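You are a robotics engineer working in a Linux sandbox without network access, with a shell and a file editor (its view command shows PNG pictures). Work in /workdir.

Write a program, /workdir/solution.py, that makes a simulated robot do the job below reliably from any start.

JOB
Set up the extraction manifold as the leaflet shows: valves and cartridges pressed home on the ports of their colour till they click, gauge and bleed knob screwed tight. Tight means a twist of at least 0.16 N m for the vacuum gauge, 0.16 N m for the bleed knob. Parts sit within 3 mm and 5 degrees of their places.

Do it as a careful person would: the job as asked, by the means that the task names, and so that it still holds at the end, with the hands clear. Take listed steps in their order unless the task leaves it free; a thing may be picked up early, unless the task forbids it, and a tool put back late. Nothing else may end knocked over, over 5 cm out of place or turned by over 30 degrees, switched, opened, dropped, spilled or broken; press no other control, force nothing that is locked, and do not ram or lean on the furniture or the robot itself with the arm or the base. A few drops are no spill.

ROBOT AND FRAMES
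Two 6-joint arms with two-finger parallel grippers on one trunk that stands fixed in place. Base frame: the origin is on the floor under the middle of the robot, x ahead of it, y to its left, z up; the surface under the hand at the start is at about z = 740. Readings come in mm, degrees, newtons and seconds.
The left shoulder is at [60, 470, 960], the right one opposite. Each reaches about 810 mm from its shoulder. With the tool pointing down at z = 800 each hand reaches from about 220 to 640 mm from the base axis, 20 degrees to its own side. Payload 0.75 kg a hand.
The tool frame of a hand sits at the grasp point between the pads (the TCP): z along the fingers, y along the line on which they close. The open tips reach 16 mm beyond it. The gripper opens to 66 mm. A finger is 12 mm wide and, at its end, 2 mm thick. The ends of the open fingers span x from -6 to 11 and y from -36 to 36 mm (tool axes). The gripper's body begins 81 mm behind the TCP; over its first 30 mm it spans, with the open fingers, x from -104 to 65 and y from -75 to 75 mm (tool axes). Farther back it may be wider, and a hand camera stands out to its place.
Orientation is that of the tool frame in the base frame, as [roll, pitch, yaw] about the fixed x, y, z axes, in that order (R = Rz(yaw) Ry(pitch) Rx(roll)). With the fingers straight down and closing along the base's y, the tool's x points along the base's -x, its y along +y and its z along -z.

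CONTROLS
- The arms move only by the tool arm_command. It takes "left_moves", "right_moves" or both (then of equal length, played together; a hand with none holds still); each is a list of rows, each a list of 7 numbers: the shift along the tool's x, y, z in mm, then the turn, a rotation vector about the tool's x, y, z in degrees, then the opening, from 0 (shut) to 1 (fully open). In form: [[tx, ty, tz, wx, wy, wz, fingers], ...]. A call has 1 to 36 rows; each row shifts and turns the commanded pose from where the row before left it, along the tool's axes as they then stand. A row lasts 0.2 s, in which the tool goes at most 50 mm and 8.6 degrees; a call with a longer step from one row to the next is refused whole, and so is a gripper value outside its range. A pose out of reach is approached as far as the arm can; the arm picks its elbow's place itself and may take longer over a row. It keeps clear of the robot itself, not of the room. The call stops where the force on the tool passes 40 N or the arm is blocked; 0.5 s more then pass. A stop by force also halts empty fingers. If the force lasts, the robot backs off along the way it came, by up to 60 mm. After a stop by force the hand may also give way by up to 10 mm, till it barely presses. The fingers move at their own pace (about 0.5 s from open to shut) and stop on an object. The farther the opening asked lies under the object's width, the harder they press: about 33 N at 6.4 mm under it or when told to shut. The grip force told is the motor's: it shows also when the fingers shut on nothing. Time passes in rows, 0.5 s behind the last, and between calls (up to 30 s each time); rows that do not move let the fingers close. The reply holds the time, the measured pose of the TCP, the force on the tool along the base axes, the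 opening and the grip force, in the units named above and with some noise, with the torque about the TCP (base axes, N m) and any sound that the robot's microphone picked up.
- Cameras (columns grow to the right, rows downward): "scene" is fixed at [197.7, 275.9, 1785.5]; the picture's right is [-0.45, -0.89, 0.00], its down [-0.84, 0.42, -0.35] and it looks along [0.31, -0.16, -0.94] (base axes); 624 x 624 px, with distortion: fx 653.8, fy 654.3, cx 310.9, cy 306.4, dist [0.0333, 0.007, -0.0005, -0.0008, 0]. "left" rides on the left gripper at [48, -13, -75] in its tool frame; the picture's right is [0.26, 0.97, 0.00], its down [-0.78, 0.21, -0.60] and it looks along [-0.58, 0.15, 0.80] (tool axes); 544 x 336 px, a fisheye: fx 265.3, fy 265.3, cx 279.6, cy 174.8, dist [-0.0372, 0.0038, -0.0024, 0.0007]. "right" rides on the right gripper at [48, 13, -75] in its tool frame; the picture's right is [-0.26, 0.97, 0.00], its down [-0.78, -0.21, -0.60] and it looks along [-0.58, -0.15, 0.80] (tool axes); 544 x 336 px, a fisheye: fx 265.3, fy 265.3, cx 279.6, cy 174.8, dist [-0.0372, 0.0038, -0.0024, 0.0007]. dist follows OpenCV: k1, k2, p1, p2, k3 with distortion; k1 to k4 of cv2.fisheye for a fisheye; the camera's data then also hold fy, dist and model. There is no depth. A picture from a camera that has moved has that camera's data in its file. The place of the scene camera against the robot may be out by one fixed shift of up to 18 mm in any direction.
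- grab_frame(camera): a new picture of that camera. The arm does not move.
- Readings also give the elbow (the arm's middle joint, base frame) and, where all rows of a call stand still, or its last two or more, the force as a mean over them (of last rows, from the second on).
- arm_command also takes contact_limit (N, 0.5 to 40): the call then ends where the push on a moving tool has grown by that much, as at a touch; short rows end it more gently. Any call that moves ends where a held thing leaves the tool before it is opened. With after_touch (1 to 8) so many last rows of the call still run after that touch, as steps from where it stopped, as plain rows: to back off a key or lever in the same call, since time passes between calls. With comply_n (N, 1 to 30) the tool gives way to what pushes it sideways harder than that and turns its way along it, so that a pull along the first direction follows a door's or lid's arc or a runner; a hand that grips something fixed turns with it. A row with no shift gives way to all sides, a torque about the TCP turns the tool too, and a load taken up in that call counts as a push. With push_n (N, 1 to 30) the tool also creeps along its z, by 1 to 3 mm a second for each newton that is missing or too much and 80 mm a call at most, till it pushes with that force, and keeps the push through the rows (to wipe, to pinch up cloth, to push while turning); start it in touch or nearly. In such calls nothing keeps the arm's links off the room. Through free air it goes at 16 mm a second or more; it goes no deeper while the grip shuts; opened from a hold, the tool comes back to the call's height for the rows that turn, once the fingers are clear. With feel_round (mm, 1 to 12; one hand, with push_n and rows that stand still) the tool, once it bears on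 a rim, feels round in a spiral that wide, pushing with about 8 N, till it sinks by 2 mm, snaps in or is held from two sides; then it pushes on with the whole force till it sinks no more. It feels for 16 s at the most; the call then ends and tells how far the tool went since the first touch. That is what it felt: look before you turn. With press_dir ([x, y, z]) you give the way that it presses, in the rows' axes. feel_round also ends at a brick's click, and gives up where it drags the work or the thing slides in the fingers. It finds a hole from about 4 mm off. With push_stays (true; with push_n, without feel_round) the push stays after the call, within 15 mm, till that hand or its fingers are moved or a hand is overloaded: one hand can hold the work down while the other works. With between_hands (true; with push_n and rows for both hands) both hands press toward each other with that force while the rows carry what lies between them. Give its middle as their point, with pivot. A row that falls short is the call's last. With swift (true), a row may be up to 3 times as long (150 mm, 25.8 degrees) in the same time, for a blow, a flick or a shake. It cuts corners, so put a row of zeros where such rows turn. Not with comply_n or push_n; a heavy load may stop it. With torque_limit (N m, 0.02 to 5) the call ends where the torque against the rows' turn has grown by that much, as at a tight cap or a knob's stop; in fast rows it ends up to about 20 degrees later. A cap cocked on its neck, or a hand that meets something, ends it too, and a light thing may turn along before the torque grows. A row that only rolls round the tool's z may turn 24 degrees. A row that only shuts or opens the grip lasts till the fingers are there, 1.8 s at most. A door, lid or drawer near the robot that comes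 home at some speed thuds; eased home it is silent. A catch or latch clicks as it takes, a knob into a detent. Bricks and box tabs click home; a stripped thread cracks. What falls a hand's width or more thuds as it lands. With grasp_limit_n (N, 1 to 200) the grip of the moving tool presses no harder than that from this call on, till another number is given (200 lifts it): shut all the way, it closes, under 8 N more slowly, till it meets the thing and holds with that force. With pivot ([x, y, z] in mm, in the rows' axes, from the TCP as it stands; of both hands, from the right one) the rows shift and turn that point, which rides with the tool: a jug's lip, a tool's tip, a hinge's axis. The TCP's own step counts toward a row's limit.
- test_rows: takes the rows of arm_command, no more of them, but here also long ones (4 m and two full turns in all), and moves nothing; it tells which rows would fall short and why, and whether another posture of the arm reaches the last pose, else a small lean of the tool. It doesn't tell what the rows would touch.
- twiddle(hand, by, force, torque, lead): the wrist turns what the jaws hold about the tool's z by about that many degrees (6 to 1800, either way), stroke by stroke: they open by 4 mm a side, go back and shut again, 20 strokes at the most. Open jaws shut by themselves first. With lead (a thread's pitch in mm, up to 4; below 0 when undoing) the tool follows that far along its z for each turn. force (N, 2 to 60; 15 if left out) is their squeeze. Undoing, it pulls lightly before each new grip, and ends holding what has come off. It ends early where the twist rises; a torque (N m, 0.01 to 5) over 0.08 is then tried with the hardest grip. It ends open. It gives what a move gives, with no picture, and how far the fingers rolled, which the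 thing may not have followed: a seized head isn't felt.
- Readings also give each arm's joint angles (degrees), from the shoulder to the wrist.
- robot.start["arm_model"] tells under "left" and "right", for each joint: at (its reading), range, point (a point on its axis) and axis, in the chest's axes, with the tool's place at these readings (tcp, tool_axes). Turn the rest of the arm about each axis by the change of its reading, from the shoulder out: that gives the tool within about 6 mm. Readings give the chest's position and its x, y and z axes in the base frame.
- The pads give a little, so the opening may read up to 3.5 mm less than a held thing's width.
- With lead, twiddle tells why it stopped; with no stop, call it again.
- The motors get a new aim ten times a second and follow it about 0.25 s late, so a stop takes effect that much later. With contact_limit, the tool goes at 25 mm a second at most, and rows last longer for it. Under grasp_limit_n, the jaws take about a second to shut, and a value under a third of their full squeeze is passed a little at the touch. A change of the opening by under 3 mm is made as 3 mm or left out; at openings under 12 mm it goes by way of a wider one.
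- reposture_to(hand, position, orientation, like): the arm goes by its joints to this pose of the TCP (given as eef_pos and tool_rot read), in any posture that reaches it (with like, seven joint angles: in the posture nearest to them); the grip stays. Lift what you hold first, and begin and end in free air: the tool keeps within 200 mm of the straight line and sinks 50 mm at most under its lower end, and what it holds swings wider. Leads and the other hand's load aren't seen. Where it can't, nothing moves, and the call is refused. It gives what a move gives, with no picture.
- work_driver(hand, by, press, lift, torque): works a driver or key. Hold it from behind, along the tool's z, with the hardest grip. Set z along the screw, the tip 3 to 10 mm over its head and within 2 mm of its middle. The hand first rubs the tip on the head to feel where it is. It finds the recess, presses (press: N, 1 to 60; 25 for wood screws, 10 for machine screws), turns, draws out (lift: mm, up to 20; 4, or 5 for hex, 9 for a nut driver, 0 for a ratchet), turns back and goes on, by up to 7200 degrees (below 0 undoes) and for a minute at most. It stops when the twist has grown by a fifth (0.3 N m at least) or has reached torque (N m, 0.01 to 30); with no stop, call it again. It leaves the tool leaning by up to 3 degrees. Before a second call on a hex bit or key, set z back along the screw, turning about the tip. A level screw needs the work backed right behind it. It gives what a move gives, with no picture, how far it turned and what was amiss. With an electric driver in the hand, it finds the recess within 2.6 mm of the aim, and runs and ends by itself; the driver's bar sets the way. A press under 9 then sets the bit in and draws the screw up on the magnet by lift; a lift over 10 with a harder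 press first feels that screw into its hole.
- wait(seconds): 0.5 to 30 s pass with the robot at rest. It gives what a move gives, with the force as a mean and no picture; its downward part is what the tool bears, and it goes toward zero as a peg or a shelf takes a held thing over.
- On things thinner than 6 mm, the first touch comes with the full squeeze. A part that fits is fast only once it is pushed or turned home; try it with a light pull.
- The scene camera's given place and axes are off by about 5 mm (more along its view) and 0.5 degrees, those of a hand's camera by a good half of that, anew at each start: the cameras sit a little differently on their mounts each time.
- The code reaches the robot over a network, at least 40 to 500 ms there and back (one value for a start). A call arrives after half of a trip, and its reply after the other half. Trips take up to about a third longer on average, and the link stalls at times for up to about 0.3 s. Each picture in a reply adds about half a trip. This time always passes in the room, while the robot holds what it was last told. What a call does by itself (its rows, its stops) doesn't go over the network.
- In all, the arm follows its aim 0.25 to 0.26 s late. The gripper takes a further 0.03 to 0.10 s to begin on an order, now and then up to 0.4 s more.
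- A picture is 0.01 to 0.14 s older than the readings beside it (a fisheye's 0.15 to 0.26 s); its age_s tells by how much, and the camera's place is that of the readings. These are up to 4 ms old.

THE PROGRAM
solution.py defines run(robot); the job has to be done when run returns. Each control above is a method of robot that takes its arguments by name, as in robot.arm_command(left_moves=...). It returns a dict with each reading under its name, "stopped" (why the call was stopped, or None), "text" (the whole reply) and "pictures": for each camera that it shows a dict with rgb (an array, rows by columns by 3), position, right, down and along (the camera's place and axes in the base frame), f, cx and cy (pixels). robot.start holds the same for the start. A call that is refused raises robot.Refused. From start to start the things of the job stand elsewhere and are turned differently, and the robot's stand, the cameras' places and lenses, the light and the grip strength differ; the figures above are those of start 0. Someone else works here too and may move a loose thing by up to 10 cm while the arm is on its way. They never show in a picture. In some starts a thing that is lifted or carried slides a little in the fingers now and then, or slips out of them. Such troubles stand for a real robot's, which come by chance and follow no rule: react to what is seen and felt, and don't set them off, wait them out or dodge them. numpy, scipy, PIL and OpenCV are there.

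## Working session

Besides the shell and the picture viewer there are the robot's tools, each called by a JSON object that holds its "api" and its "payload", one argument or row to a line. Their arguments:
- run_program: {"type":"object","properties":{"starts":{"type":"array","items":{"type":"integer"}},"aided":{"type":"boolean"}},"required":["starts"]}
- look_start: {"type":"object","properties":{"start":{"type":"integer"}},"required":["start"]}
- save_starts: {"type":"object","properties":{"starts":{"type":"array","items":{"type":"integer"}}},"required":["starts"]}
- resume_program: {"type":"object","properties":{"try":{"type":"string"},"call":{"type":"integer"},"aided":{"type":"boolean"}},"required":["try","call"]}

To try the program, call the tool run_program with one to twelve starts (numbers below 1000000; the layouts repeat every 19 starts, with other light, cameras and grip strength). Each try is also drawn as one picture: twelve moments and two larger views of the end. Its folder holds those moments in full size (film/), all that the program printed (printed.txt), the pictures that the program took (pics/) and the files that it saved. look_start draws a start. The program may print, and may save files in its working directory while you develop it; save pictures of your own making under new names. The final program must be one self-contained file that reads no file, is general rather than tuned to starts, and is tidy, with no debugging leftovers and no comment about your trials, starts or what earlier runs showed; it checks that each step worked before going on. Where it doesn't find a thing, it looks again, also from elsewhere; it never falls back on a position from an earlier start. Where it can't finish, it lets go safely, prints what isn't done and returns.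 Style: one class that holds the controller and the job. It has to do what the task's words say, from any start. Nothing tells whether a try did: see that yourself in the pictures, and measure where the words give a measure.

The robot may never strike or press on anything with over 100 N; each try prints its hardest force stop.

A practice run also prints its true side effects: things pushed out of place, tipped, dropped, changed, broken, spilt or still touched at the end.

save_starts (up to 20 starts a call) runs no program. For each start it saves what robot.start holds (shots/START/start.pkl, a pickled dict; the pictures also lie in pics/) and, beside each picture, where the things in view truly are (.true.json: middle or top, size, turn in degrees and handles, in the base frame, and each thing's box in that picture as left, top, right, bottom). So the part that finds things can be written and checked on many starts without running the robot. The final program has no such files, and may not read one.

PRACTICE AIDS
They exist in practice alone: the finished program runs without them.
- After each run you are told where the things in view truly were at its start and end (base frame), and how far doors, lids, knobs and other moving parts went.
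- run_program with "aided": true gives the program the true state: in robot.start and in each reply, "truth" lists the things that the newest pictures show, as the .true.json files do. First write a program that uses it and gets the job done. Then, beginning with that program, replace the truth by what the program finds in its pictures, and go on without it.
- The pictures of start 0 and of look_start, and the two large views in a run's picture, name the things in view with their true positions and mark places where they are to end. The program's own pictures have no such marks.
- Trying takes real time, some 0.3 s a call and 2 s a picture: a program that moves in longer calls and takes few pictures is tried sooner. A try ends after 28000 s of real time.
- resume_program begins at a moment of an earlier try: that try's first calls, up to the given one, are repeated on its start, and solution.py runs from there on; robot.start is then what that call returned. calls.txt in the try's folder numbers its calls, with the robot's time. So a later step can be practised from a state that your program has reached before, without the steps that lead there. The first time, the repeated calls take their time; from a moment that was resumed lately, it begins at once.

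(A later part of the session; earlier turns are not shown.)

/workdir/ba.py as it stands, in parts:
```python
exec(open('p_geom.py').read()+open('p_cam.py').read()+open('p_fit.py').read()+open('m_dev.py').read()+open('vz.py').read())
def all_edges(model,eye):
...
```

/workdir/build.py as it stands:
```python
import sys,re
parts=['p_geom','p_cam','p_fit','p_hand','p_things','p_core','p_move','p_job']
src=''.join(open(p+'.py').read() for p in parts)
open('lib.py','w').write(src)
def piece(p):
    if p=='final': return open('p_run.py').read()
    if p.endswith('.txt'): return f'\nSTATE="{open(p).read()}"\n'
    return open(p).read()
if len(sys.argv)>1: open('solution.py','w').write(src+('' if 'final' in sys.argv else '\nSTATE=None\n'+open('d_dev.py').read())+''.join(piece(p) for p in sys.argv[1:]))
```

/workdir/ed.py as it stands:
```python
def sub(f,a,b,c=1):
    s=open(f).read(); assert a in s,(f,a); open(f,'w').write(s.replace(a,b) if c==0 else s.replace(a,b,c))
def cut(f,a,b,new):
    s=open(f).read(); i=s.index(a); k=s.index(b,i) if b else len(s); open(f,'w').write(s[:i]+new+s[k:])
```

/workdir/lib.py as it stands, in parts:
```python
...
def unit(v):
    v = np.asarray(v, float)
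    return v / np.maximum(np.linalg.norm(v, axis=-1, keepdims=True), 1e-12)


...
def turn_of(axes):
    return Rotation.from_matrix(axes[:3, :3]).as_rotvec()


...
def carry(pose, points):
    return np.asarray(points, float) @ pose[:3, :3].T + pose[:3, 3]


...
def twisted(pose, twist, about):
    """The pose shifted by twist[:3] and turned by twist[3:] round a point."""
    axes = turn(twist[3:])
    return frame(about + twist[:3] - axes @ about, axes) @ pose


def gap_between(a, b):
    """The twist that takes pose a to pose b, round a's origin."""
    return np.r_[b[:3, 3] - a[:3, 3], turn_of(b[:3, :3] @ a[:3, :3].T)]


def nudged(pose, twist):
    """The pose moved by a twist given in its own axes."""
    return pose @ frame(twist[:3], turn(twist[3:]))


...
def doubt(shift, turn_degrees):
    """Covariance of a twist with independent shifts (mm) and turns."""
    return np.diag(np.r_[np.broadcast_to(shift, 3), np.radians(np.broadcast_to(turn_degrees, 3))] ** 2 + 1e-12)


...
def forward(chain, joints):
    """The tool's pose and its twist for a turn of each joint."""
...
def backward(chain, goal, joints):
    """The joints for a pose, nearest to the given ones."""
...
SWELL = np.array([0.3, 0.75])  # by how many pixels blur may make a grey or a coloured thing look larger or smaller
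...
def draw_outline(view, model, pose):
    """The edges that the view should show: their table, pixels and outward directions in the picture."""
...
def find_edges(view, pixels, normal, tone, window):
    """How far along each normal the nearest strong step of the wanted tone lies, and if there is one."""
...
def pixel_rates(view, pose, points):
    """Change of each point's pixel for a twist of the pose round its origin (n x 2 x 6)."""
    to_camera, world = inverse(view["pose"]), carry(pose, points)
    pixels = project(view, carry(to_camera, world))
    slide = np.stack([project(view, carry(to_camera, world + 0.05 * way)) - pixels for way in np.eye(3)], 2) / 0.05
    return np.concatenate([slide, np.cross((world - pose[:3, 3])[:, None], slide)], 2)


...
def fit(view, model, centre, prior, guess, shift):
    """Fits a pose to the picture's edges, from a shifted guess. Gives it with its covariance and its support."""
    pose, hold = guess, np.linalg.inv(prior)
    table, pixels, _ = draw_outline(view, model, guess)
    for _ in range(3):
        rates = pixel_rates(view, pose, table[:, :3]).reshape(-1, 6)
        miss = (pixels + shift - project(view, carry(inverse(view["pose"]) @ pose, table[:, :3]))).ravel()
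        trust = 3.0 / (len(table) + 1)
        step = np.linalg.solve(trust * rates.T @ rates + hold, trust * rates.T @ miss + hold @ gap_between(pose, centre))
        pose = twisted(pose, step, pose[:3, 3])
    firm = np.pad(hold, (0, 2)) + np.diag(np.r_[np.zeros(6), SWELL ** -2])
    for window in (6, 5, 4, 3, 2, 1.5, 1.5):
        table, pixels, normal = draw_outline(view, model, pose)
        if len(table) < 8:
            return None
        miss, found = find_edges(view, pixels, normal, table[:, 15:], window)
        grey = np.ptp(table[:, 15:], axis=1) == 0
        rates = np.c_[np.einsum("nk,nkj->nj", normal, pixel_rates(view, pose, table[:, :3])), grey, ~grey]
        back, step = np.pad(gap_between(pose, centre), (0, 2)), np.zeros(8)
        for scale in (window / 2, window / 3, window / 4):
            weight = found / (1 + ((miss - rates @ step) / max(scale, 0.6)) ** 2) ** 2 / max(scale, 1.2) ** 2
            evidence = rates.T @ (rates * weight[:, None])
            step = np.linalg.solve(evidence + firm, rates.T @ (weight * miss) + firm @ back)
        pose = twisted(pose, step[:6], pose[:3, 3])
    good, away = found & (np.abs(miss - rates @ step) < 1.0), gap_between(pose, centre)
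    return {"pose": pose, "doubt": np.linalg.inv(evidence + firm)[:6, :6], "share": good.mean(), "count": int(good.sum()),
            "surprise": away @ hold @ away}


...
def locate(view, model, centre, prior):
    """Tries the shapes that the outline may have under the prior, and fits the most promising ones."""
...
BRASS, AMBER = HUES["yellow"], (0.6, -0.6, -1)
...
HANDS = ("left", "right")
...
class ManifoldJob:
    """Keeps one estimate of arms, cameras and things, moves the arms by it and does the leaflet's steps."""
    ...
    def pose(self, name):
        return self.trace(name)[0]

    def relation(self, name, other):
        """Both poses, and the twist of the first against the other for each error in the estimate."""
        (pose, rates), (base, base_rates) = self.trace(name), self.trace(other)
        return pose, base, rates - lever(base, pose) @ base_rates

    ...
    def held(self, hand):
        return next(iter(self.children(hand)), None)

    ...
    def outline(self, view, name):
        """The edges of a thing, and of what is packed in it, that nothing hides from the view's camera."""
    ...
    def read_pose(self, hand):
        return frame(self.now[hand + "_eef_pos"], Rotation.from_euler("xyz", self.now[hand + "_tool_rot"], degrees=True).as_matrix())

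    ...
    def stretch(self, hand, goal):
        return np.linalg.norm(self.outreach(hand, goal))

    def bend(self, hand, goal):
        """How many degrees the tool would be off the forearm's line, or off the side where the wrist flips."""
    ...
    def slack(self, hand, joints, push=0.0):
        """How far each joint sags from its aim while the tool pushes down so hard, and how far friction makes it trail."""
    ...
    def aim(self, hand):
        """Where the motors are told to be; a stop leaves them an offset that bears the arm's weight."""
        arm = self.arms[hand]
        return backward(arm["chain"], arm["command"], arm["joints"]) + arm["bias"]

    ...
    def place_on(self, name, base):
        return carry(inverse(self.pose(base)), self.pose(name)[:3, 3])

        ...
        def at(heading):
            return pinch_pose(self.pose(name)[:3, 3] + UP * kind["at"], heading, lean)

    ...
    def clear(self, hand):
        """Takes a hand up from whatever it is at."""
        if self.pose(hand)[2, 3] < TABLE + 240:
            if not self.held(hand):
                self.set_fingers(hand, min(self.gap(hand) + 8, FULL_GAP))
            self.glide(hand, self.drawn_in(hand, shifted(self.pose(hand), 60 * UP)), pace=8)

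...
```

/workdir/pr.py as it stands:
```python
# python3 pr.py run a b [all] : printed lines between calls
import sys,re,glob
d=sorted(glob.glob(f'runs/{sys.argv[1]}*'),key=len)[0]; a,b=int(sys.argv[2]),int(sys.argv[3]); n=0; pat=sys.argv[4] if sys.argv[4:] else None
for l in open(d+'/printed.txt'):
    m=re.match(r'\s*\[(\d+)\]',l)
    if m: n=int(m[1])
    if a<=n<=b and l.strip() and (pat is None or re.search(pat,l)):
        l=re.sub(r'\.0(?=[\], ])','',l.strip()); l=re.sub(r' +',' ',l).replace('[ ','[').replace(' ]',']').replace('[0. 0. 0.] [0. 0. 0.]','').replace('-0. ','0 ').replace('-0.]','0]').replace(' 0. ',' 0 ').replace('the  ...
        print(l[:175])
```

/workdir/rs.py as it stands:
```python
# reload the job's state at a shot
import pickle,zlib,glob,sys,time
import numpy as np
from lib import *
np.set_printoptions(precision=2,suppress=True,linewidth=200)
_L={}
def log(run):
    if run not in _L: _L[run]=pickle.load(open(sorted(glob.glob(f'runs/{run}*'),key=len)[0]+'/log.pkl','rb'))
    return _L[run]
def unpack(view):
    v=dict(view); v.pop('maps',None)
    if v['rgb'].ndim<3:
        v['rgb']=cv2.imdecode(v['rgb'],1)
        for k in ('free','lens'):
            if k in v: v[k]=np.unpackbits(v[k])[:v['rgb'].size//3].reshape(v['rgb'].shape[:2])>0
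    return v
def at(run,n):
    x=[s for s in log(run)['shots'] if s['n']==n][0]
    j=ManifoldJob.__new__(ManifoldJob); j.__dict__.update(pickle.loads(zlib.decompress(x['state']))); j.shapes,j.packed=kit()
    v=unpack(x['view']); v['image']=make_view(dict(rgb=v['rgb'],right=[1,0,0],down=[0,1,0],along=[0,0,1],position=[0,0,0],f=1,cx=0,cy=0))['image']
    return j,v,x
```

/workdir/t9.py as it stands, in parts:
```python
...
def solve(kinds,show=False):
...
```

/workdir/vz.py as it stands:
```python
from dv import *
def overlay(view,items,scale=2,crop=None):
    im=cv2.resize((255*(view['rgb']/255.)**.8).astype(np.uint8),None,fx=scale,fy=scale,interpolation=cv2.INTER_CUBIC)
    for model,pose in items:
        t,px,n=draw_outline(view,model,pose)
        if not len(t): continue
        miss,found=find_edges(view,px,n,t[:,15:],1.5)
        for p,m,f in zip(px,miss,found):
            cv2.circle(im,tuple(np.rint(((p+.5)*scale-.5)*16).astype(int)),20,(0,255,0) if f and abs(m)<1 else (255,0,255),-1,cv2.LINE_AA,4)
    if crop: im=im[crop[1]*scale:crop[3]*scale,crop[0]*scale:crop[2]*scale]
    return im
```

View /workdir/v/a1.png

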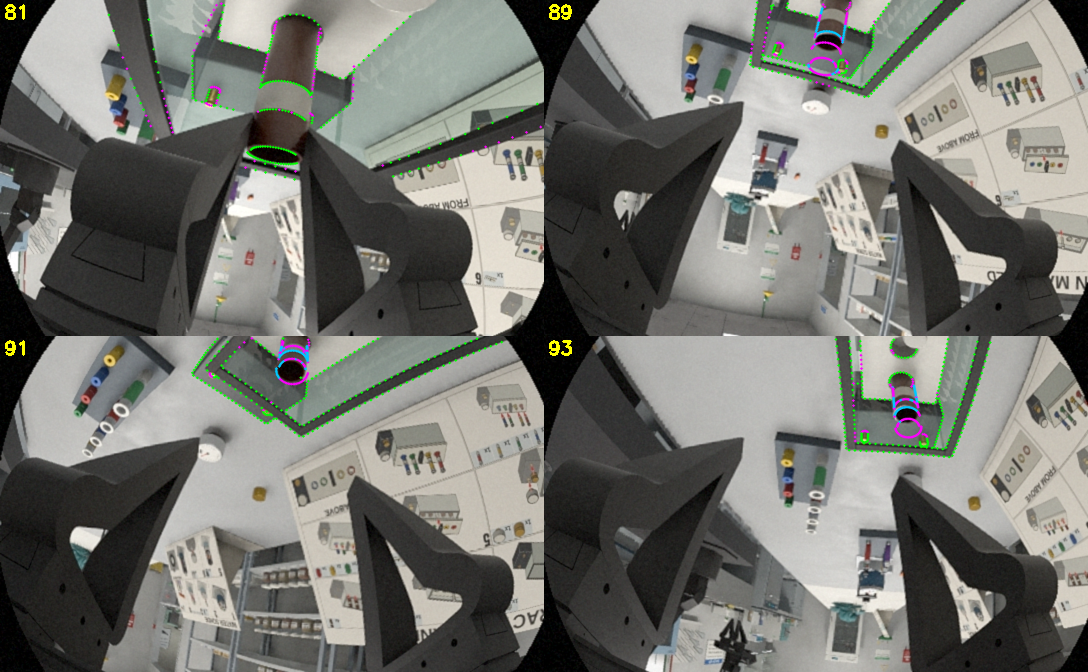

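View /workdir/v/a2.png

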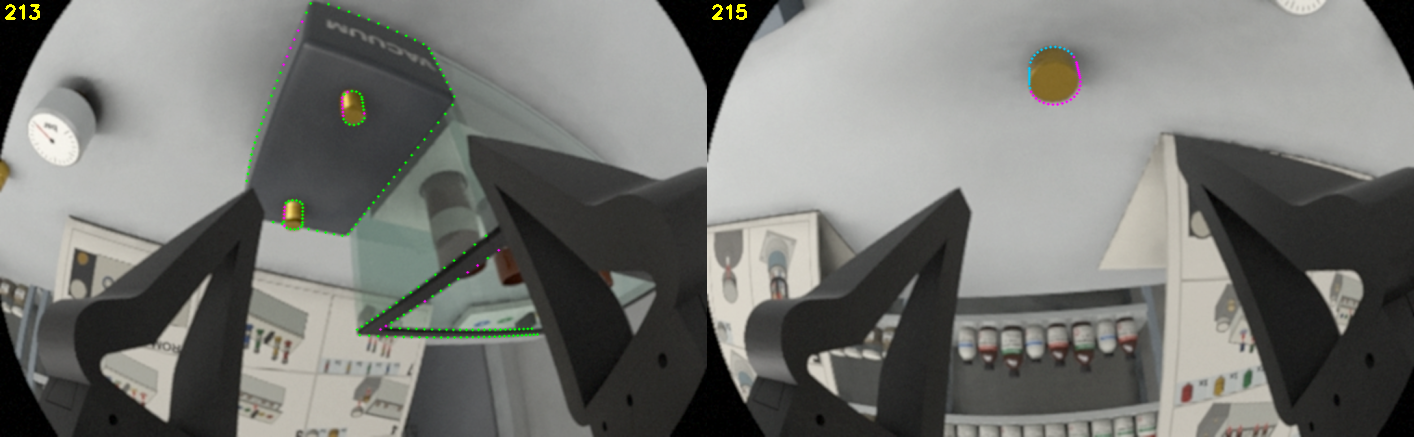

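```bash
cd /workdir && python3 - <<'E'
import rs,numpy as np
from lib import *
np.set_printoptions(precision=2,suppress=True,linewidth=200)
L=rs.log('038_start17')
for n,k,kw,r in L['calls']:
    if 73<=n<=85 and k!='grab_frame':
        print(n,len(kw.get('left_moves',[])),r.get('left_eef_pos'),r['left_joint angles'],r.get('left_contact_force'))
for n in (76,81,89):
    j,v,x=rs.at('038_start17',n)
    a=j.arms['left']; print(n,np.degrees(a['joints']),'aim',np.degrees(j.aim('left')),'slack',[np.degrees(q) for q in j.slack('left',a['joints'])],j.stretch('left',j.pose('left')),j.bend('left',j.pose('left')))
    if n==81: print(j.holds['left'], j.place_on('vial 1','rack'))
E
python3 show.py 038_start40 215 s=5 c=1 crop=220,15,320,100
```

```text
73 13 [540.5, 3.0, 870.1] [35.4, 55.0, 0.0, 47.8, 39.8, 53.0, -65.9] [10.6, -6.5, -0.5]
75 7 [540.5, 3.1, 862.4] [35.4, 55.8, 0.0, 47.7, 40.0, 52.8, -66.4] [-7.4, 5.7, -1.0]
77 3 [540.9, 2.0, 857.8] [35.4, 56.5, 0.0, 47.3, 40.3, 52.7, -66.6] [-13.8, 9.7, 1.3]
78 3 [542.1, 0.9, 858.7] [35.4, 56.6, 0.0, 47.2, 40.8, 52.3, -67.0] [6.1, -2.4, 5.1]
79 3 [541.6, 1.9, 857.7] [35.4, 56.6, 0.0, 47.3, 40.5, 52.5, -66.6] [-10.5, 7.5, 0.9]
80 3 [541.4, 2.1, 853.1] [35.4, 57.2, 0.0, 46.7, 40.1, 52.9, -66.1] [-14.3, 10.3, 1.0]
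82 6 [544.1, -1.6, 859.8] [35.5, 57.0, 0.0, 46.4, 40.6, 51.9, -66.6] [-10.2, 7.2, 3.6]
83 10 [545.1, -7.6, 859.5] [35.9, 57.7, 0.0, 45.3, 41.3, 51.3, -66.9] [2.4, -2.2, 11.4]
84 11 [546.4, -9.7, 856.2] [35.9, 58.8, 0.0, 43.9, 41.2, 51.6, -65.9] [2.9, -0.4, 17.3]
85 5 [545.5, -9.1, 851.4] [36.0, 58.9, 0.0, 44.6, 41.2, 51.0, -66.4] [3.9, -4.6, 1.9]
76 [ 35.33  56.18  46.98  39.83  53.19 -66.17] aim [ 35.42  54.43  47.12  39.94  52.82 -66.2 ] slack [array([-0.  ,  1.49,  0.26, -0.01,  0.  , -0.  ]), array([0.17, 1.18, 0.35, 0.1 , 0.2 , 0.2 ])] 577.0207166785457 53.934529711193555
81 [ 35.34  57.88  45.42  39.82  53.54 -65.63] aim [ 35.42  56.53  47.13  40.34  52.33 -66.49] slack [array([-0.  ,  1.5 ,  0.26, -0.01,  0.  , -0.  ]), array([0.17, 1.18, 0.35, 0.1 , 0.2 , 0.2 ])] 579.4532006048892 54.276837599504795
{'at': 64, 'higher': 5, 'width': 22.0, 'weight': 0.2, 'lean': 40, 'spare': 10.0, 'hover': 14, 'entry': 4.0, 'push': 3, 'from': 61.67507418259714, 'to': -85, 'ease': np.float64(6.476233712770735), 'score': np.float64(0.7220369841463228), 'home': ('stand', array([[  1.,   0.,   0., -69.],
       [  0.,   1.,   0.,   0.],
       [  0.,   0.,   1.,   6.],
       [  0.,   0.,   0.,   1.]]), ['stand'])} [74.73  0.21 22.6 ]
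89 [ 31.55  43.45  57.    39.79  57.08 -68.1 ] aim [ 31.59  41.08  57.28  40.22  56.8  -67.95] slack [array([-0.  ,  1.36,  0.25, -0.  ,  0.  ,  0.  ]), array([0.17, 1.14, 0.35, 0.1 , 0.2 , 0.2 ])] 558.7175164730472 57.80860142316089
```

View /workdir/v/a.png

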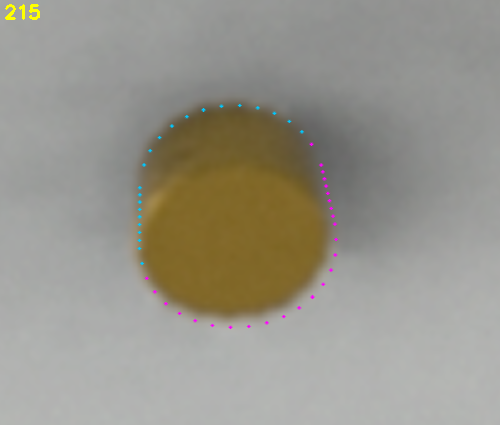

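```bash
cd /workdir && python3 - <<'E'
import rs,numpy as np,lib
from lib import *
j,v,x=rs.at('038_start40',215)
keep=lib.find_edges
def spy(view,px,n,t,w):
    m,f=keep(view,px,n,t,w); print(w,np.round(m[f],1).tolist()[::2],f.mean().round(2)); return m,f
model=j.outline(v,'knob'); pose,v['pose'],link=j.relation('knob','right camera')
prior=link@j.spread@link.T+doubt(.08,.04); print(np.sqrt(np.diag(prior)))
r=locate(v,model,pose,prior); print(r['share'],gap_between(pose,r['pose']))
lib.find_edges=spy
fit(v,model,pose,prior,r['pose'],np.zeros(2))
row=v['rgb'][62,240:295]; print(row[4:14].tolist(),row[40:52].tolist())
print((v['image'][62,240:295]@unit(BRASS)).round(2))
E
```

```text
[2.71 2.38 1.71 0.01 0.01 0.07]
0.5 [-0.2  -1.57 -0.32 -0.   -0.    0.  ]
6 [-2.9, -2.8, -3.1, -2.8, -2.2, -0.9, -1.5, -2.2, -2.8, -1.1, -0.7, -0.5, -0.3, -0.1, 0.0, -0.6, -0.0, -0.4, -0.4, -0.4, -3.0, -2.8, -2.1, -2.0] 1.0
5 [-1.6, -1.3, -1.5, -1.3, -1.0, -1.2, -1.2, -1.4, -1.5, -1.0, -1.2, -1.4, -1.5, -1.5, -1.3, -1.6, -1.3, -1.2, -1.4, -1.4, -2.1, -2.1, -1.6, -1.3] 1.0
4 [-1.6, -1.4, -1.5, -1.2, -1.0, -1.3, -1.3, -1.4, -1.5, -1.0, -1.2, -1.4, -1.5, -1.5, -1.3, -1.6, -1.3, -1.3, -1.4, -1.4, -2.1, -2.0, -1.6, -1.2] 1.0
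3 [-1.6, -1.4, -1.5, -1.3, -1.0, -1.2, -1.3, -1.4, -1.5, -1.0, -1.2, -1.4, -1.5, -1.5, -1.3, -1.6, -1.3, -1.3, -1.4, -1.4, -2.3, -2.0, -1.6, -1.1] 1.0
2 [-1.6, -1.4, -1.5, -1.3, -1.0, -1.2, -1.2, -1.4, -1.5, -1.0, -1.2, -1.4, -1.5, -1.4, -1.3, -1.5, -1.2, -1.1, -1.4, -1.4, -2.2, -2.1, -1.6, -1.3] 1.0
1.5 [-1.7, -1.4, -1.6, -1.4, -1.0, -1.2, -1.2, -1.4, -1.6, -1.0, -1.2, -1.4, -1.4, -1.4, -1.2, -1.5, -1.1, -1.0, -1.3, -1.3, -1.3, -1.2] 0.9
1.5 [-1.5, -1.1, -1.4, -1.6, -1.0, -1.0, -0.9, -0.9, -0.9, -0.8, -1.1, -0.8, -0.9, -1.0, -0.9, -1.5] 0.67
[[127, 128, 124], [129, 126, 118], [132, 123, 106], [129, 112, 82], [114, 91, 48], [104, 79, 27], [102, 77, 23], [101, 76, 21], [102, 78, 23], [102, 78, 22]] [[101, 77, 22], [101, 77, 22], [102, 78, 22], [100, 76, 25], [97, 78, 34], [100, 85, 56], [104, 96, 81], [106, 102, 97], [105, 104, 101], [104, 104, 102], [107, 108, 105], [108, 109, 107]]
[-0.02 -0.02 -0.01 -0.01 -0.    0.03  0.09  0.18  0.32  0.46  0.49  0.51  0.49  0.5   0.51  0.51  0.5   0.5   0.5   0.51  0.5   0.51  0.5   0.5   0.49  0.49  0.5   0.5   0.49  0.5   0.49  0.5   0.5
  0.5   0.5   0.52  0.5   0.5   0.5   0.48  0.5   0.5   0.5   0.47  0.38  0.22  0.09  0.02  0.   -0.01 -0.   -0.01 -0.01 -0.01 -0.01]
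```

```bash
cd /workdir && python3 - <<'E'
from ed import *
cut('p_fit.py','    firm = np.pad(hold, (0, 2))','    good, away','''    firm, swell = np.pad(hold, (0, 2)) + np.diag(np.r_[np.zeros(6), SWELL ** -2]), np.zeros(2)
    for window in (6, 5, 4, 3, 2, 1.5, 1.5):
        table, pixels, normal = draw_outline(view, model, pose)
        if len(table) < 8:
            return None
        grey = np.ptp(table[:, 15:], axis=1) == 0
        rates = np.c_[np.einsum("nk,nkj->nj", normal, pixel_rates(view, pose, table[:, :3])), grey, ~grey]
        miss, found = find_edges(view, pixels + normal * (rates[:, 6:] @ swell)[:, None], normal, table[:, 15:], window)
        back, step = np.r_[gap_between(pose, centre), -swell], np.zeros(8)
        for scale in (window / 2, window / 3, window / 4):
            weight = found / (1 + ((miss - rates @ step) / max(scale, 0.6)) ** 2) ** 2 / max(scale, 1.2) ** 2
            evidence = rates.T @ (rates * weight[:, None])
            step = np.linalg.solve(evidence + firm, rates.T @ (weight * miss) + firm @ back)
        pose, swell = twisted(pose, step[:6], pose[:3, 3]), (swell + step[6:]).clip(-2 * SWELL, 2 * SWELL)
''')
E
cp lib.py lib_old.py; python3 build.py
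cat > t60.py <<'E'
# chain vs readings
import rs,sys,numpy as np,pickle,zlib
from lib import *
np.set_printoptions(precision=2,suppress=True,linewidth=200)
for run in sys.argv[1:]:
    L=rs.log(run); j=ManifoldJob.__new__(ManifoldJob); j.__dict__.update(pickle.loads(zlib.decompress(L['shots'][0]['state'])))
    for hand in HANDS:
        ch=j.arms[hand]['chain']; R=[];Q=[]
        for n,k,kw,r in L['calls']:
            if k=='arm_command' and hand+'_moves' in kw:
                j.now=r; q=np.radians(r[hand+'_joint angles'])[ch['real']]; R.append(gap_between(forward(ch,q)[0],j.read_pose(hand))*[1,1,1,57.3,57.3,57.3]); Q.append(np.degrees(q))
        R=np.array(R);Q=np.array(Q); print(run,hand,len(R),'mean',R.mean(0),'sd',R.std(0),'max',np.abs(R).max(0),'links',np.array(ch['links']),'wrist',ch['wrist'])
        if run==sys.argv[1]: print(ch['points'],ch['axes'],np.degrees(ch['at']),sep='\n')
    rs._L.clear()
E
python3 t60.py 038_start17 038_start40 038_start13
```

```text
038_start17 left 108 mean [ 0.16  0.11  0.1  -0.    0.    0.02] sd [0.28 0.26 0.37 0.04 0.05 0.05] max [0.76 0.79 0.87 0.12 0.15 0.14] links [305.82 300.01] wrist [  -0.08   -0.   -199.72]
[[  59.99  469.99  911.9 ]
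 [  59.99  469.99  959.9 ]
 [ 135.78  376.67 1241.1 ]
 [ 261.54  221.75 1226.7 ]
 [ 324.33  144.34 1219.4 ]
 [ 323.43  145.34 1114.7 ]]
[[ 0.    0.   -1.  ]
 [ 0.78  0.63  0.  ]
 [ 0.78  0.63  0.  ]
 [-0.63  0.77  0.07]
 [ 0.78  0.63 -0.  ]
 [ 0.01 -0.01  1.  ]]
[50.92 11.92 82.23  0.05 86.59 50.79]
038_start17 right 4 mean [ 0.17  0.12  0.08  0.01 -0.01  0.05] sd [0.17 0.03 0.21 0.04 0.03 0.08] max [0.44 0.18 0.44 0.06 0.05 0.11] links [305.81 300.08] wrist [  -0.06    0.04 -199.81]
[[  59.81 -470.01  911.8 ]
 [  59.81 -470.01  959.9 ]
 [ 118.92 -399.32 1251.5 ]
 [ 247.05 -246.25 1263.8 ]
 [ 311.17 -169.66 1270.  ]
 [ 310.47 -170.66 1165.2 ]]
[[ 0.    0.    1.  ]
 [-0.77  0.64  0.  ]
 [-0.77  0.64  0.  ]
 [ 0.64  0.77  0.06]
 [-0.77  0.64 -0.  ]
 [-0.01 -0.01 -1.  ]]
[50.09  6.31 80.16 -0.04 94.15 50.01]
038_start40 left 135 mean [ 0.06 -0.06  0.13  0.    0.    0.02] sd [0.28 0.26 0.34 0.05 0.06 0.05] max [0.79 0.75 0.86 0.1  0.16 0.12] links [305.84 300.  ] wrist [  -0.1    -0.02 -199.72]
038_start40 right 46 mean [ 0.17  0.04 -0.03  0.    0.01  0.  ] sd [0.26 0.27 0.3  0.04 0.05 0.05] max [0.77 0.58 0.93 0.1  0.18 0.12] links [305.87 299.99] wrist [  -0.04   -0.02 -199.71]
038_start13 left 384 mean [ 0.16 -0.28  0.14  0.    0.   -0.  ] sd [0.26 0.29 0.37 0.05 0.05 0.05] max [0.97 0.93 1.02 0.14 0.15 0.14] links [305.88 300.04] wrist [  -0.08   -0.02 -199.71]
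038_start13 right 333 mean [ 0.06 -0.12  0.13  0.   -0.    0.  ] sd [0.28 0.29 0.39 0.05 0.05 0.05] max [0.76 0.76 1.03 0.14 0.12 0.16] links [305.84 299.96] wrist [  -0.04    0.02 -199.72]
```

```bash
cd /workdir && cat > t61.py <<'E'
import rs,sys,numpy as np,pickle,zlib
from lib import *
np.set_printoptions(precision=2,suppress=True,linewidth=200)
run=sys.argv[1]; L=rs.log(run); C={c[0]:c for c in L['calls']}
for x in L['shots']:
    if int(sys.argv[2])<=x['n']<=int(sys.argv[3]):
        j=ManifoldJob.__new__(ManifoldJob); j.__dict__.update(pickle.loads(zlib.decompress(x['state']))); hand=x['view']['camera'].split()[0]
        if hand=='scene': continue
        a=j.arms[hand]; q=np.array(j.now[hand+'_joint angles'])[a['chain']['real']]
        print(x['n'],'pic-read joints',np.degrees(a['joints'])-q,'pose',gap_between(j.read_pose(hand),forward(a['chain'],a['joints'])[0])*[1,1,1,57.3,57.3,57.3],'ik-read',np.degrees(backward(a['chain'],j.read_pose(hand),a['joints']))-q)
E
python3 t61.py 038_start17 54 93
```

```text
54 pic-read joints [-0.1   0.13 -0.18 -0.17  0.15  0.07] pose [ 0.25  0.09 -0.5  -0.05  0.09 -0.02] ik-read [-0.07  0.01 -0.07 -0.16  0.05  0.05]
56 pic-read joints [-0.02  0.11 -0.15 -0.13  0.15  0.08] pose [ 0.22  0.17 -0.73 -0.01  0.1  -0.1 ] ik-read [ 0.03 -0.05 -0.01 -0.06 -0.01  0.1 ]
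58 pic-read joints [-0.04  0.16 -0.11 -0.06  0.17  0.07] pose [ 0.42  0.03 -0.75 -0.08  0.06 -0.1 ] ik-read [ 0.02 -0.03  0.07 -0.12 -0.    0.19]
60 pic-read joints [-0.05  0.1  -0.15 -0.2   0.16  0.09] pose [-0.09  0.12 -0.33 -0.01  0.04 -0.11] ik-read [-0.    0.05 -0.11 -0.18  0.03  0.18]
66 pic-read joints [-0.06  0.02 -0.13 -0.26  0.17  0.22] pose [ 0.09  0.34 -0.33 -0.04  0.12 -0.06] ik-read [ 0.02 -0.06 -0.01  0.02 -0.01 -0.02]
68 pic-read joints [-0.07  0.08 -0.16 -0.01  0.16  0.07] pose [ 0.3   0.2  -0.32 -0.12  0.06  0.03] ik-read [-0.01 -0.02 -0.05 -0.09  0.04  0.08]
70 pic-read joints [-0.1   0.56 -1.   -0.04  0.52  0.21] pose [ 1.47 -0.15 -0.16  0.02  0.07 -0.06] ik-read [-0.01 -0.06  0.12 -0.   -0.03 -0.01]
72 pic-read joints [-0.11  0.67 -1.19 -0.19  0.55  0.41] pose [ 1.36 -0.19 -0.26  0.04  0.06  0.04] ik-read [-0.06  0.1  -0.13 -0.04  0.07  0.06]
74 pic-read joints [-0.04  0.49 -0.83 -0.22  0.46  0.26] pose [ 1.16 -0.37 -0.4   0.09  0.11 -0.11] ik-read [ 0.01 -0.05  0.21  0.04 -0.12 -0.11]
76 pic-read joints [-0.07  0.38 -0.72 -0.17  0.39  0.23] pose [ 1.11 -0.27  0.02  0.06  0.03 -0.04] ik-read [-0.03 -0.01  0.07  0.07 -0.01 -0.09]
81 pic-read joints [-0.06  0.68 -1.28 -0.28  0.64  0.47] pose [ 1.27 -0.74 -0.41  0.01  0.13 -0.13] ik-read [-0.01  0.02 -0.04 -0.08 -0.01  0.1 ]
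89 pic-read joints [-0.05  0.35 -0.7  -0.11  0.38  0.2 ] pose [ 1.3  -0.14 -0.22  0.08  0.05 -0.06] ik-read [ 0.   -0.03  0.    0.07  0.   -0.01]
91 pic-read joints [-0.07  0.37 -0.52  0.09  0.27  0.  ] pose [ 0.61 -0.2  -0.49  0.    0.11 -0.04] ik-read [-0.02  0.05 -0.02 -0.   -0.02  0.04]
93 pic-read joints [-0.03  0.75 -1.42 -0.04  0.6   0.34] pose [ 1.41 -0.92  0.03  0.11  0.02 -0.02] ik-read [-0.06  0.    0.02  0.08 -0.07 -0.04]
```

```bash
cd /workdir && cat > t62.py <<'E'
import rs,sys,numpy as np,pickle,zlib
from lib import *
np.set_printoptions(precision=2,suppress=True,linewidth=200)
for run in sys.argv[1:]:
  L=rs.log(run); D={h:[] for h in HANDS}
  for x in L['shots']:
    hand=x['view']['camera'].split()[0]
    if hand=='scene': continue
    j=ManifoldJob.__new__(ManifoldJob); j.__dict__.update(pickle.loads(zlib.decompress(x['state'])))
    a=j.arms[hand]; read=j.read_pose(hand); cam=x['view']['pose']
    D[hand].append((read[:3,:3],cam[:3,3]-carry(read,a['given'][:3,3]),np.degrees(turn_of(cam[:3,:3]@(read@a['given'])[:3,:3].T))))
  for hand in HANDS:
    A=np.vstack([np.c_[R,np.eye(3)] for R,d,w in D[hand]]); b=np.concatenate([d for R,d,w in D[hand]]); W=np.array([w for R,d,w in D[hand]])
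    s=np.linalg.lstsq(A,b,rcond=None)[0]; r=(b-A@s).reshape(-1,3); b=b.reshape(-1,3)
    print(run,hand,len(b),'raw rms',np.sqrt((b**2).mean(0)),'tool',s[:3],'base',s[3:],'resid sd',r.std(0),'max',np.abs(r).max(0),'rot',W.mean(0),W.std(0))
  rs._L.clear()
E
python3 t62.py 038_start13 038_start14 038_start17 038_start31 038_start16
```

```text
038_start13 left 138 raw rms [1.49 0.39 0.57] tool [-1.11 -0.99 -1.19] base [-1.21  0.7  -1.11] resid sd [0.19 0.2  0.28] max [0.65 0.52 1.83] rot [-0.04 -0.01  0.08] [0.06 0.05 0.05]
038_start13 right 129 raw rms [0.42 0.25 0.32] tool [ 0.36 -0.49  0.07] base [ 0.21  0.53 -0.04] resid sd [0.24 0.19 0.17] max [1.12 0.63 0.44] rot [0.01 0.02 0.01] [0.06 0.08 0.06]
038_start14 left 175 raw rms [0.96 0.3  0.65] tool [-1.22 -0.18 -1.07] base [-1.15  0.25 -0.94] resid sd [0.22 0.19 0.21] max [0.56 0.63 0.96] rot [ 0.07 -0.04 -0.04] [0.06 0.07 0.06]
038_start14 right 127 raw rms [0.32 0.29 0.18] tool [-0.1  -0.31  0.09] base [ 0.    0.41 -0.02] resid sd [0.18 0.15 0.17] max [0.52 0.41 0.46] rot [ 0.03 -0.01 -0.07] [0.05 0.07 0.07]
038_start17 left 46 raw rms [1.   0.37 0.37] tool [ 0.12  1.07 -0.93] base [ 0.33 -1.12 -0.94] resid sd [0.23 0.17 0.25] max [0.83 0.56 0.58] rot [ 0.    0.06 -0.05] [0.07 0.06 0.06]
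038_start17 right 2 raw rms [0.22 0.5  0.06] tool [-30.42 -30.78  57.27] base [18.46 37.66 57.98] resid sd [0.04 0.02 0.  ] max [0.04 0.02 0.  ] rot [ 0.01 -0.   -0.04] [0.04 0.01 0.01]
038_start31 left 122 raw rms [0.79 0.43 0.25] tool [ 0.27  1.33 -1.17] base [ 0.18 -1.12 -0.88] resid sd [0.22 0.18 0.21] max [0.78 0.55 1.16] rot [ 0.07 -0.02 -0.01] [0.06 0.06 0.06]
038_start31 right 114 raw rms [0.41 0.21 0.43] tool [-0.24  0.12 -0.08] base [-0.42 -0.12  0.16] resid sd [0.2  0.19 0.22] max [0.93 0.56 1.17] rot [-0.03 -0.01 -0.  ] [0.05 0.07 0.05]
038_start16 left 122 raw rms [0.61 0.64 0.39] tool [-0.28  1.22 -0.64] base [-0.19 -1.35 -0.95] resid sd [0.21 0.21 0.35] max [0.7  0.89 2.93] rot [-0.09 -0.05  0.03] [0.06 0.07 0.05]
038_start16 right 128 raw rms [0.27 0.45 0.3 ] tool [-0.65  0.15  0.05] base [-0.5   0.01 -0.09] resid sd [0.18 0.18 0.18] max [0.65 0.47 0.59] rot [-0.04  0.03  0.05] [0.07 0.06 0.05]
```

```bash
cd /workdir && cat >> t62.py <<'E'
E
cat > t63.py <<'E'
import rs,sys,numpy as np,pickle,zlib
from lib import *
np.set_printoptions(precision=1,suppress=True,linewidth=200)
for run in sys.argv[1:]:
  L=rs.log(run); D={h:[] for h in HANDS}; C={c[0]:c for c in L['calls']}
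  for x in L['shots']:
    hand=x['view']['camera'].split()[0]
    if hand=='scene': continue
    j=ManifoldJob.__new__(ManifoldJob); j.__dict__.update(pickle.loads(zlib.decompress(x['state'])))
    a=j.arms[hand]; read=j.read_pose(hand); cam=x['view']['pose']
    D[hand].append((read[:3,:3],cam[:3,3]-carry(read,a['given'][:3,3]),(x['n'],j.held(hand),[i[0] for i in x['items']],read[:3,3])))
  for hand in HANDS:
    A=np.vstack([np.c_[R,np.eye(3)] for R,d,w in D[hand]]); b=np.concatenate([d for R,d,w in D[hand]])
    s=np.linalg.lstsq(A,b,rcond=None)[0]; r=(b-A@s).reshape(-1,3)
    for rr,(R,d,w) in zip(r,D[hand]):
        if np.linalg.norm(rr)>.8: print(run,hand,rr,*w)
    print(np.percentile(np.linalg.norm(r,axis=1),[50,90,97]).round(2).tolist())
  print(C[x['n']][3].keys() if run==sys.argv[1] else '')
  rs._L.clear()
E
python3 t63.py 038_start13 038_start16 038_start31
```

```text
Traceback (most recent call last):
  File "/workdir/t63.py", line 11, in <module>
    D[hand].append((read[:3,:3],cam[:3,3]-carry(read,a['given'][:3,3]),(x['n'],j.held(hand),[i[0] for i in x['items']],read[:3,3])))
                                                                               ~~~~~~^^^^^^
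  File "/workdir/lib.py", line 774, in held
    return next(iter(self.children(hand)), None)
                     ~~~~~~~~~~~~~^^^^^^
  File "/workdir/lib.py", line 768, in children
    return [name for name, node in self.nodes.items() if node["parent"] == parent and name in self.shapes]
                                                                                              ^^^^^^^^^^^
AttributeError: 'ManifoldJob' object has no attribute 'shapes'
```

```bash
cd /workdir && sed -i 's/j.held(hand),\[i/[i/' t63.py && python3 t63.py 038_start13 038_start16 038_start31
```

```text
038_start13 left [ 0.3 -0.1 -1. ] 124 ['vial 2', 'tank', 'rack'] [530.3  37.4 857.1]
038_start13 left [ 0.  -0.3 -0.8] 199 ['vial 4', 'tank', 'rack'] [531.8 143.6 947.9]
038_start13 left [-0.6 -0.4 -1.8] 382 ['tank'] [529.5  74.5 898.7]
038_start13 left [-0.1 -0.5 -0.6] 401 ['lid', 'tank'] [527.9  72.9 891. ]
[0.3, 0.51, 0.76]
038_start13 right [1.1 0.6 0.1] 300 ['tank'] [539.9 -98.3 844.3]
038_start13 right [-1.  -0.3 -0.4] 304 ['gauge'] [ 619.5 -232.8  867. ]
038_start13 right [0.7 0.2 0.3] 947 ['tray'] [ 442.5 -244.2  918.1]
[0.3, 0.46, 0.63]
dict_keys(['stopped', 'text', 'taken', 'truth'])
038_start16 left [-0.4  0.2 -0.8] 80 ['vial 1', 'tank', 'rack'] [532.9  -6.2 839.7]
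038_start16 left [ 0.6 -0.9  2.9] 108 ['vial 2', 'tank', 'rack'] [534.8  35.  859.5]
038_start16 left [ 0.1 -0.4  0.8] 182 ['vial 4', 'tank', 'rack'] [537.2 140.3 855.6]
[0.28, 0.56, 0.77]
038_start16 right [ 0.6  0.5 -0.2] 289 ['gauge'] [ 592.1 -218.9  799.7]
[0.26, 0.44, 0.54]

038_start31 left [-0.4  0.3 -1. ] 73 ['vial 1', 'tank', 'rack'] [532.3  -0.5 936.5]
038_start31 left [-0.3  0.2 -1.2] 145 ['vial 3', 'tank', 'rack'] [540.4 102.2 942.6]
038_start31 left [ 0.8 -0.1 -0.1] 184 ['vial 4', 'tank', 'rack'] [537.1 142.9 858. ]
[0.25, 0.49, 0.74]
038_start31 right [-0.9 -0.4 -0.3] 221 ['knob'] [ 681.6 -216.7  773.2]
038_start31 right [ 0.1 -0.1 -1.2] 321 ['gauge', 'tank'] [566.2 -75.1 829.8]
038_start31 right [0.6 0.5 0.1] 408 ['tray'] [ 357.9 -138.8  804.7]
[0.26, 0.48, 0.68]
```

```bash
cd /workdir && cat > t64.py <<'E'
# aims of logged calls following a shot
import rs,sys,numpy as np
from lib import *
np.set_printoptions(precision=2,suppress=True,linewidth=200)
run,n,last,hand=sys.argv[1],int(sys.argv[2]),int(sys.argv[3]),sys.argv[4]
j,v,x=rs.at(run,n); a=j.arms[hand]; cmd=a['command']; q=a['joints']
print('joints',np.degrees(q),'aim',np.degrees(j.aim(hand)))
for m,k,kw,r in rs.log(run)['calls']:
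    if n<m<=last and k=='arm_command':
        for row in kw[hand+'_moves']:
            cmd=nudged(cmd,np.r_[row[:3],np.radians(row[3:6])]); print('   ',np.degrees(backward(a['chain'],cmd,q)+a['bias']))
        print(m,'->',np.array(r[hand+'_joint angles'])[a['chain']['real']],r[hand+'_eef_pos'],r[hand+'_contact_force'])
E
python3 t64.py 038_start17 76 83 left
```

```text
joints [ 35.33  56.18  46.98  39.83  53.19 -66.17] aim [ 35.42  54.43  47.12  39.94  52.82 -66.2 ]
    [ 35.42  56.02  47.13  40.47  52.6  -64.52]
    [ 35.42  56.02  47.12  40.47  52.6  -68.52]
    [ 35.42  56.02  47.12  40.47  52.6  -66.52]
77 -> [ 35.4  56.5  47.3  40.3  52.7 -66.6] [540.9, 2.0, 857.8] [-13.8, 9.7, 1.3]
    [ 35.42  56.02  47.13  40.54  52.41 -64.6 ]
    [ 35.42  56.02  47.13  40.54  52.41 -68.6 ]
    [ 35.42  56.02  47.13  40.54  52.41 -66.6 ]
78 -> [ 35.4  56.6  47.2  40.8  52.3 -67. ] [542.1, 0.9, 858.7] [6.1, -2.4, 5.1]
    [ 35.42  56.02  47.13  40.21  52.58 -64.38]
    [ 35.42  56.02  47.13  40.21  52.58 -68.38]
    [ 35.42  56.02  47.13  40.21  52.58 -66.38]
79 -> [ 35.4  56.6  47.3  40.5  52.5 -66.6] [541.6, 1.9, 857.7] [-10.5, 7.5, 0.9]
    [ 35.42  56.53  47.13  40.34  52.33 -64.49]
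    [ 35.42  56.53  47.13  40.34  52.33 -68.49]
    [ 35.42  56.53  47.13  40.34  52.33 -66.49]
80 -> [ 35.4  57.2  46.7  40.1  52.9 -66.1] [541.4, 2.1, 853.1] [-14.3, 10.3, 1.0]
    [ 35.51  55.2   45.52  39.93  53.33 -65.83]
    [ 35.6   55.    46.53  40.21  52.27 -66.62]
    [ 35.69  54.83  47.51  40.51  51.22 -67.41]
    [ 35.69  54.83  47.51  40.51  51.22 -67.41]
    [ 35.69  54.83  47.51  40.51  51.22 -67.41]
    [ 35.52  56.01  47.15  40.41  51.42 -67.21]
82 -> [ 35.5  57.   46.4  40.6  51.9 -66.6] [544.1, -1.6, 859.8] [-10.2, 7.2, 3.6]
    [ 35.55  56.87  46.51  40.48  51.58 -66.99]
    [ 35.56  57.05  46.51  40.49  51.5  -67.07]
    [ 35.6   57.41  46.42  40.49  51.33 -67.23]
    [ 35.63  57.88  46.19  40.48  51.13 -67.42]
    [ 35.64  58.36  46.04  40.47  50.94 -67.61]
    [ 35.64  58.74  45.98  40.45  50.8  -67.75]
    [ 35.62  58.94  45.99  40.45  50.73 -67.82]
    [ 35.62  58.94  45.99  40.45  50.73 -67.82]
    [ 35.62  58.94  45.99  40.45  50.73 -67.82]
    [ 35.59  57.75  46.31  40.47  50.93 -67.62]
83 -> [ 35.9  57.7  45.3  41.3  51.3 -66.9] [545.1, -7.6, 859.5] [2.4, -2.2, 11.4]
```

```bash
cd /workdir && python3 pr.py 038_start31 735 750 | cut -c1-230; python3 show.py 038_start31 738-748 s=0.9 c=3; python3 - <<'E'
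import rs,numpy as np
L=rs.log('038_start31'); last=None
for n,k,kw,r in L['calls']:
    if k!='grab_frame' and 736<n<750:
        t=[(x['centre'],x['tilt']) for x in r.get('truth',[]) if 'cartridge' in x['name'] and x['centre'][2]<850]
        print(n,r.get('right_eef_pos'),r['right_tool_rot'],r.get('right_finger_gap'),r['right_contact_force'],t)
E
```

```text
[739] right tray: ok 0.86/258/s7 0.89/264/s4 [-1.5 -0.6 -1.1] [-0.1 0.1 -0.4]
[741] right tray: ok 0.77/225/s1 0.83/240/s2 [-0.4 -0.8 0.4] [0 -0.1 -0.5]
[743] right tray: ok 0.75/212/s1 0.76/215/s1 [0 0.2 0.4] [0 0 -0.1]
[745] right tray: ok 0.85/142/s3 0.88/148/s1 [-0.7 -0.8 0.] [-0.1 0 -0.1]
[748] right red cartridge: ok 0.70/23/s0 0.89/31/s1 [0.3 1.4 0.4] [1.8 0 0.1] true [410, -189, 787] yaw -94 tilt 0 z [749, 825] e-t [-0.3 -3.6 0.1]
[750] right red cartridge: ok 0.89/31/s0 0.94/34/s0 [0.3 0.3 0] [-0.1 -0.1 -0.3] true [409, -188, 806] yaw -94 tilt 0 z [769, 844] e-t [0.1 -3.5 0.5]
737 [396.2, -261.8, 992.6] [177.3, 36.3, -105.3] 65.7 [-8.4, -2.3, -2.0] [([409.0, -189.0, 786.0], 0), ([412.0, -143.0, 786.0], 0), ([406.0, -235.0, 786.0], 0)]
738 [398.4, -259.2, 920.0] [177.9, 36.5, -104.0] 65.7 [-2.5, -0.2, -1.2] [([409.0, -189.0, 786.0], 0), ([412.0, -143.0, 786.0], 0), ([406.0, -235.0, 786.0], 0)]
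740 [403.1, -225.7, 873.9] [177.9, 36.2, -104.5] 65.7 [-3.0, -1.0, -0.5] [([409.0, -189.0, 786.0], 0), ([412.0, -143.0, 786.0], 0), ([406.0, -235.0, 786.0], 0)]
742 [406.1, -209.7, 849.1] [177.8, 36.3, -105.3] 31.6 [-2.0, -0.1, -0.7] [([409.0, -189.0, 786.0], 0), ([412.0, -143.0, 786.0], 0), ([406.0, -235.0, 786.0], 0)]
744 [410.2, -191.5, 791.4] [177.7, 36.4, -105.2] 31.6 [-2.7, -1.1, -0.8] [([409.0, -189.0, 786.0], 0), ([412.0, -143.0, 786.0], 0), ([406.0, -235.0, 786.0], 0)]
746 [410.0, -192.6, 790.6] [177.7, 36.5, -105.4] 31.6 [-0.6, -0.8, 0.2] [([409.0, -189.0, 786.0], 0), ([412.0, -143.0, 786.0], 0), ([406.0, -235.0, 786.0], 0)]
747 [410.5, -192.0, 791.2] [177.9, 36.8, -105.3] 14.9 [0.5, -0.1, 0.0] [([410.0, -189.0, 787.0], 0), ([412.0, -143.0, 786.0], 0), ([363.0, -195.0, 766.0], 90)]
749 [410.0, -191.1, 810.3] [177.9, 36.9, -105.0] 14.9 [1.8, 1.7, -1.2] [([409.0, -188.0, 806.0], 0), ([412.0, -143.0, 786.0], 0), ([330.0, 69.0, 749.0], 88)]
```

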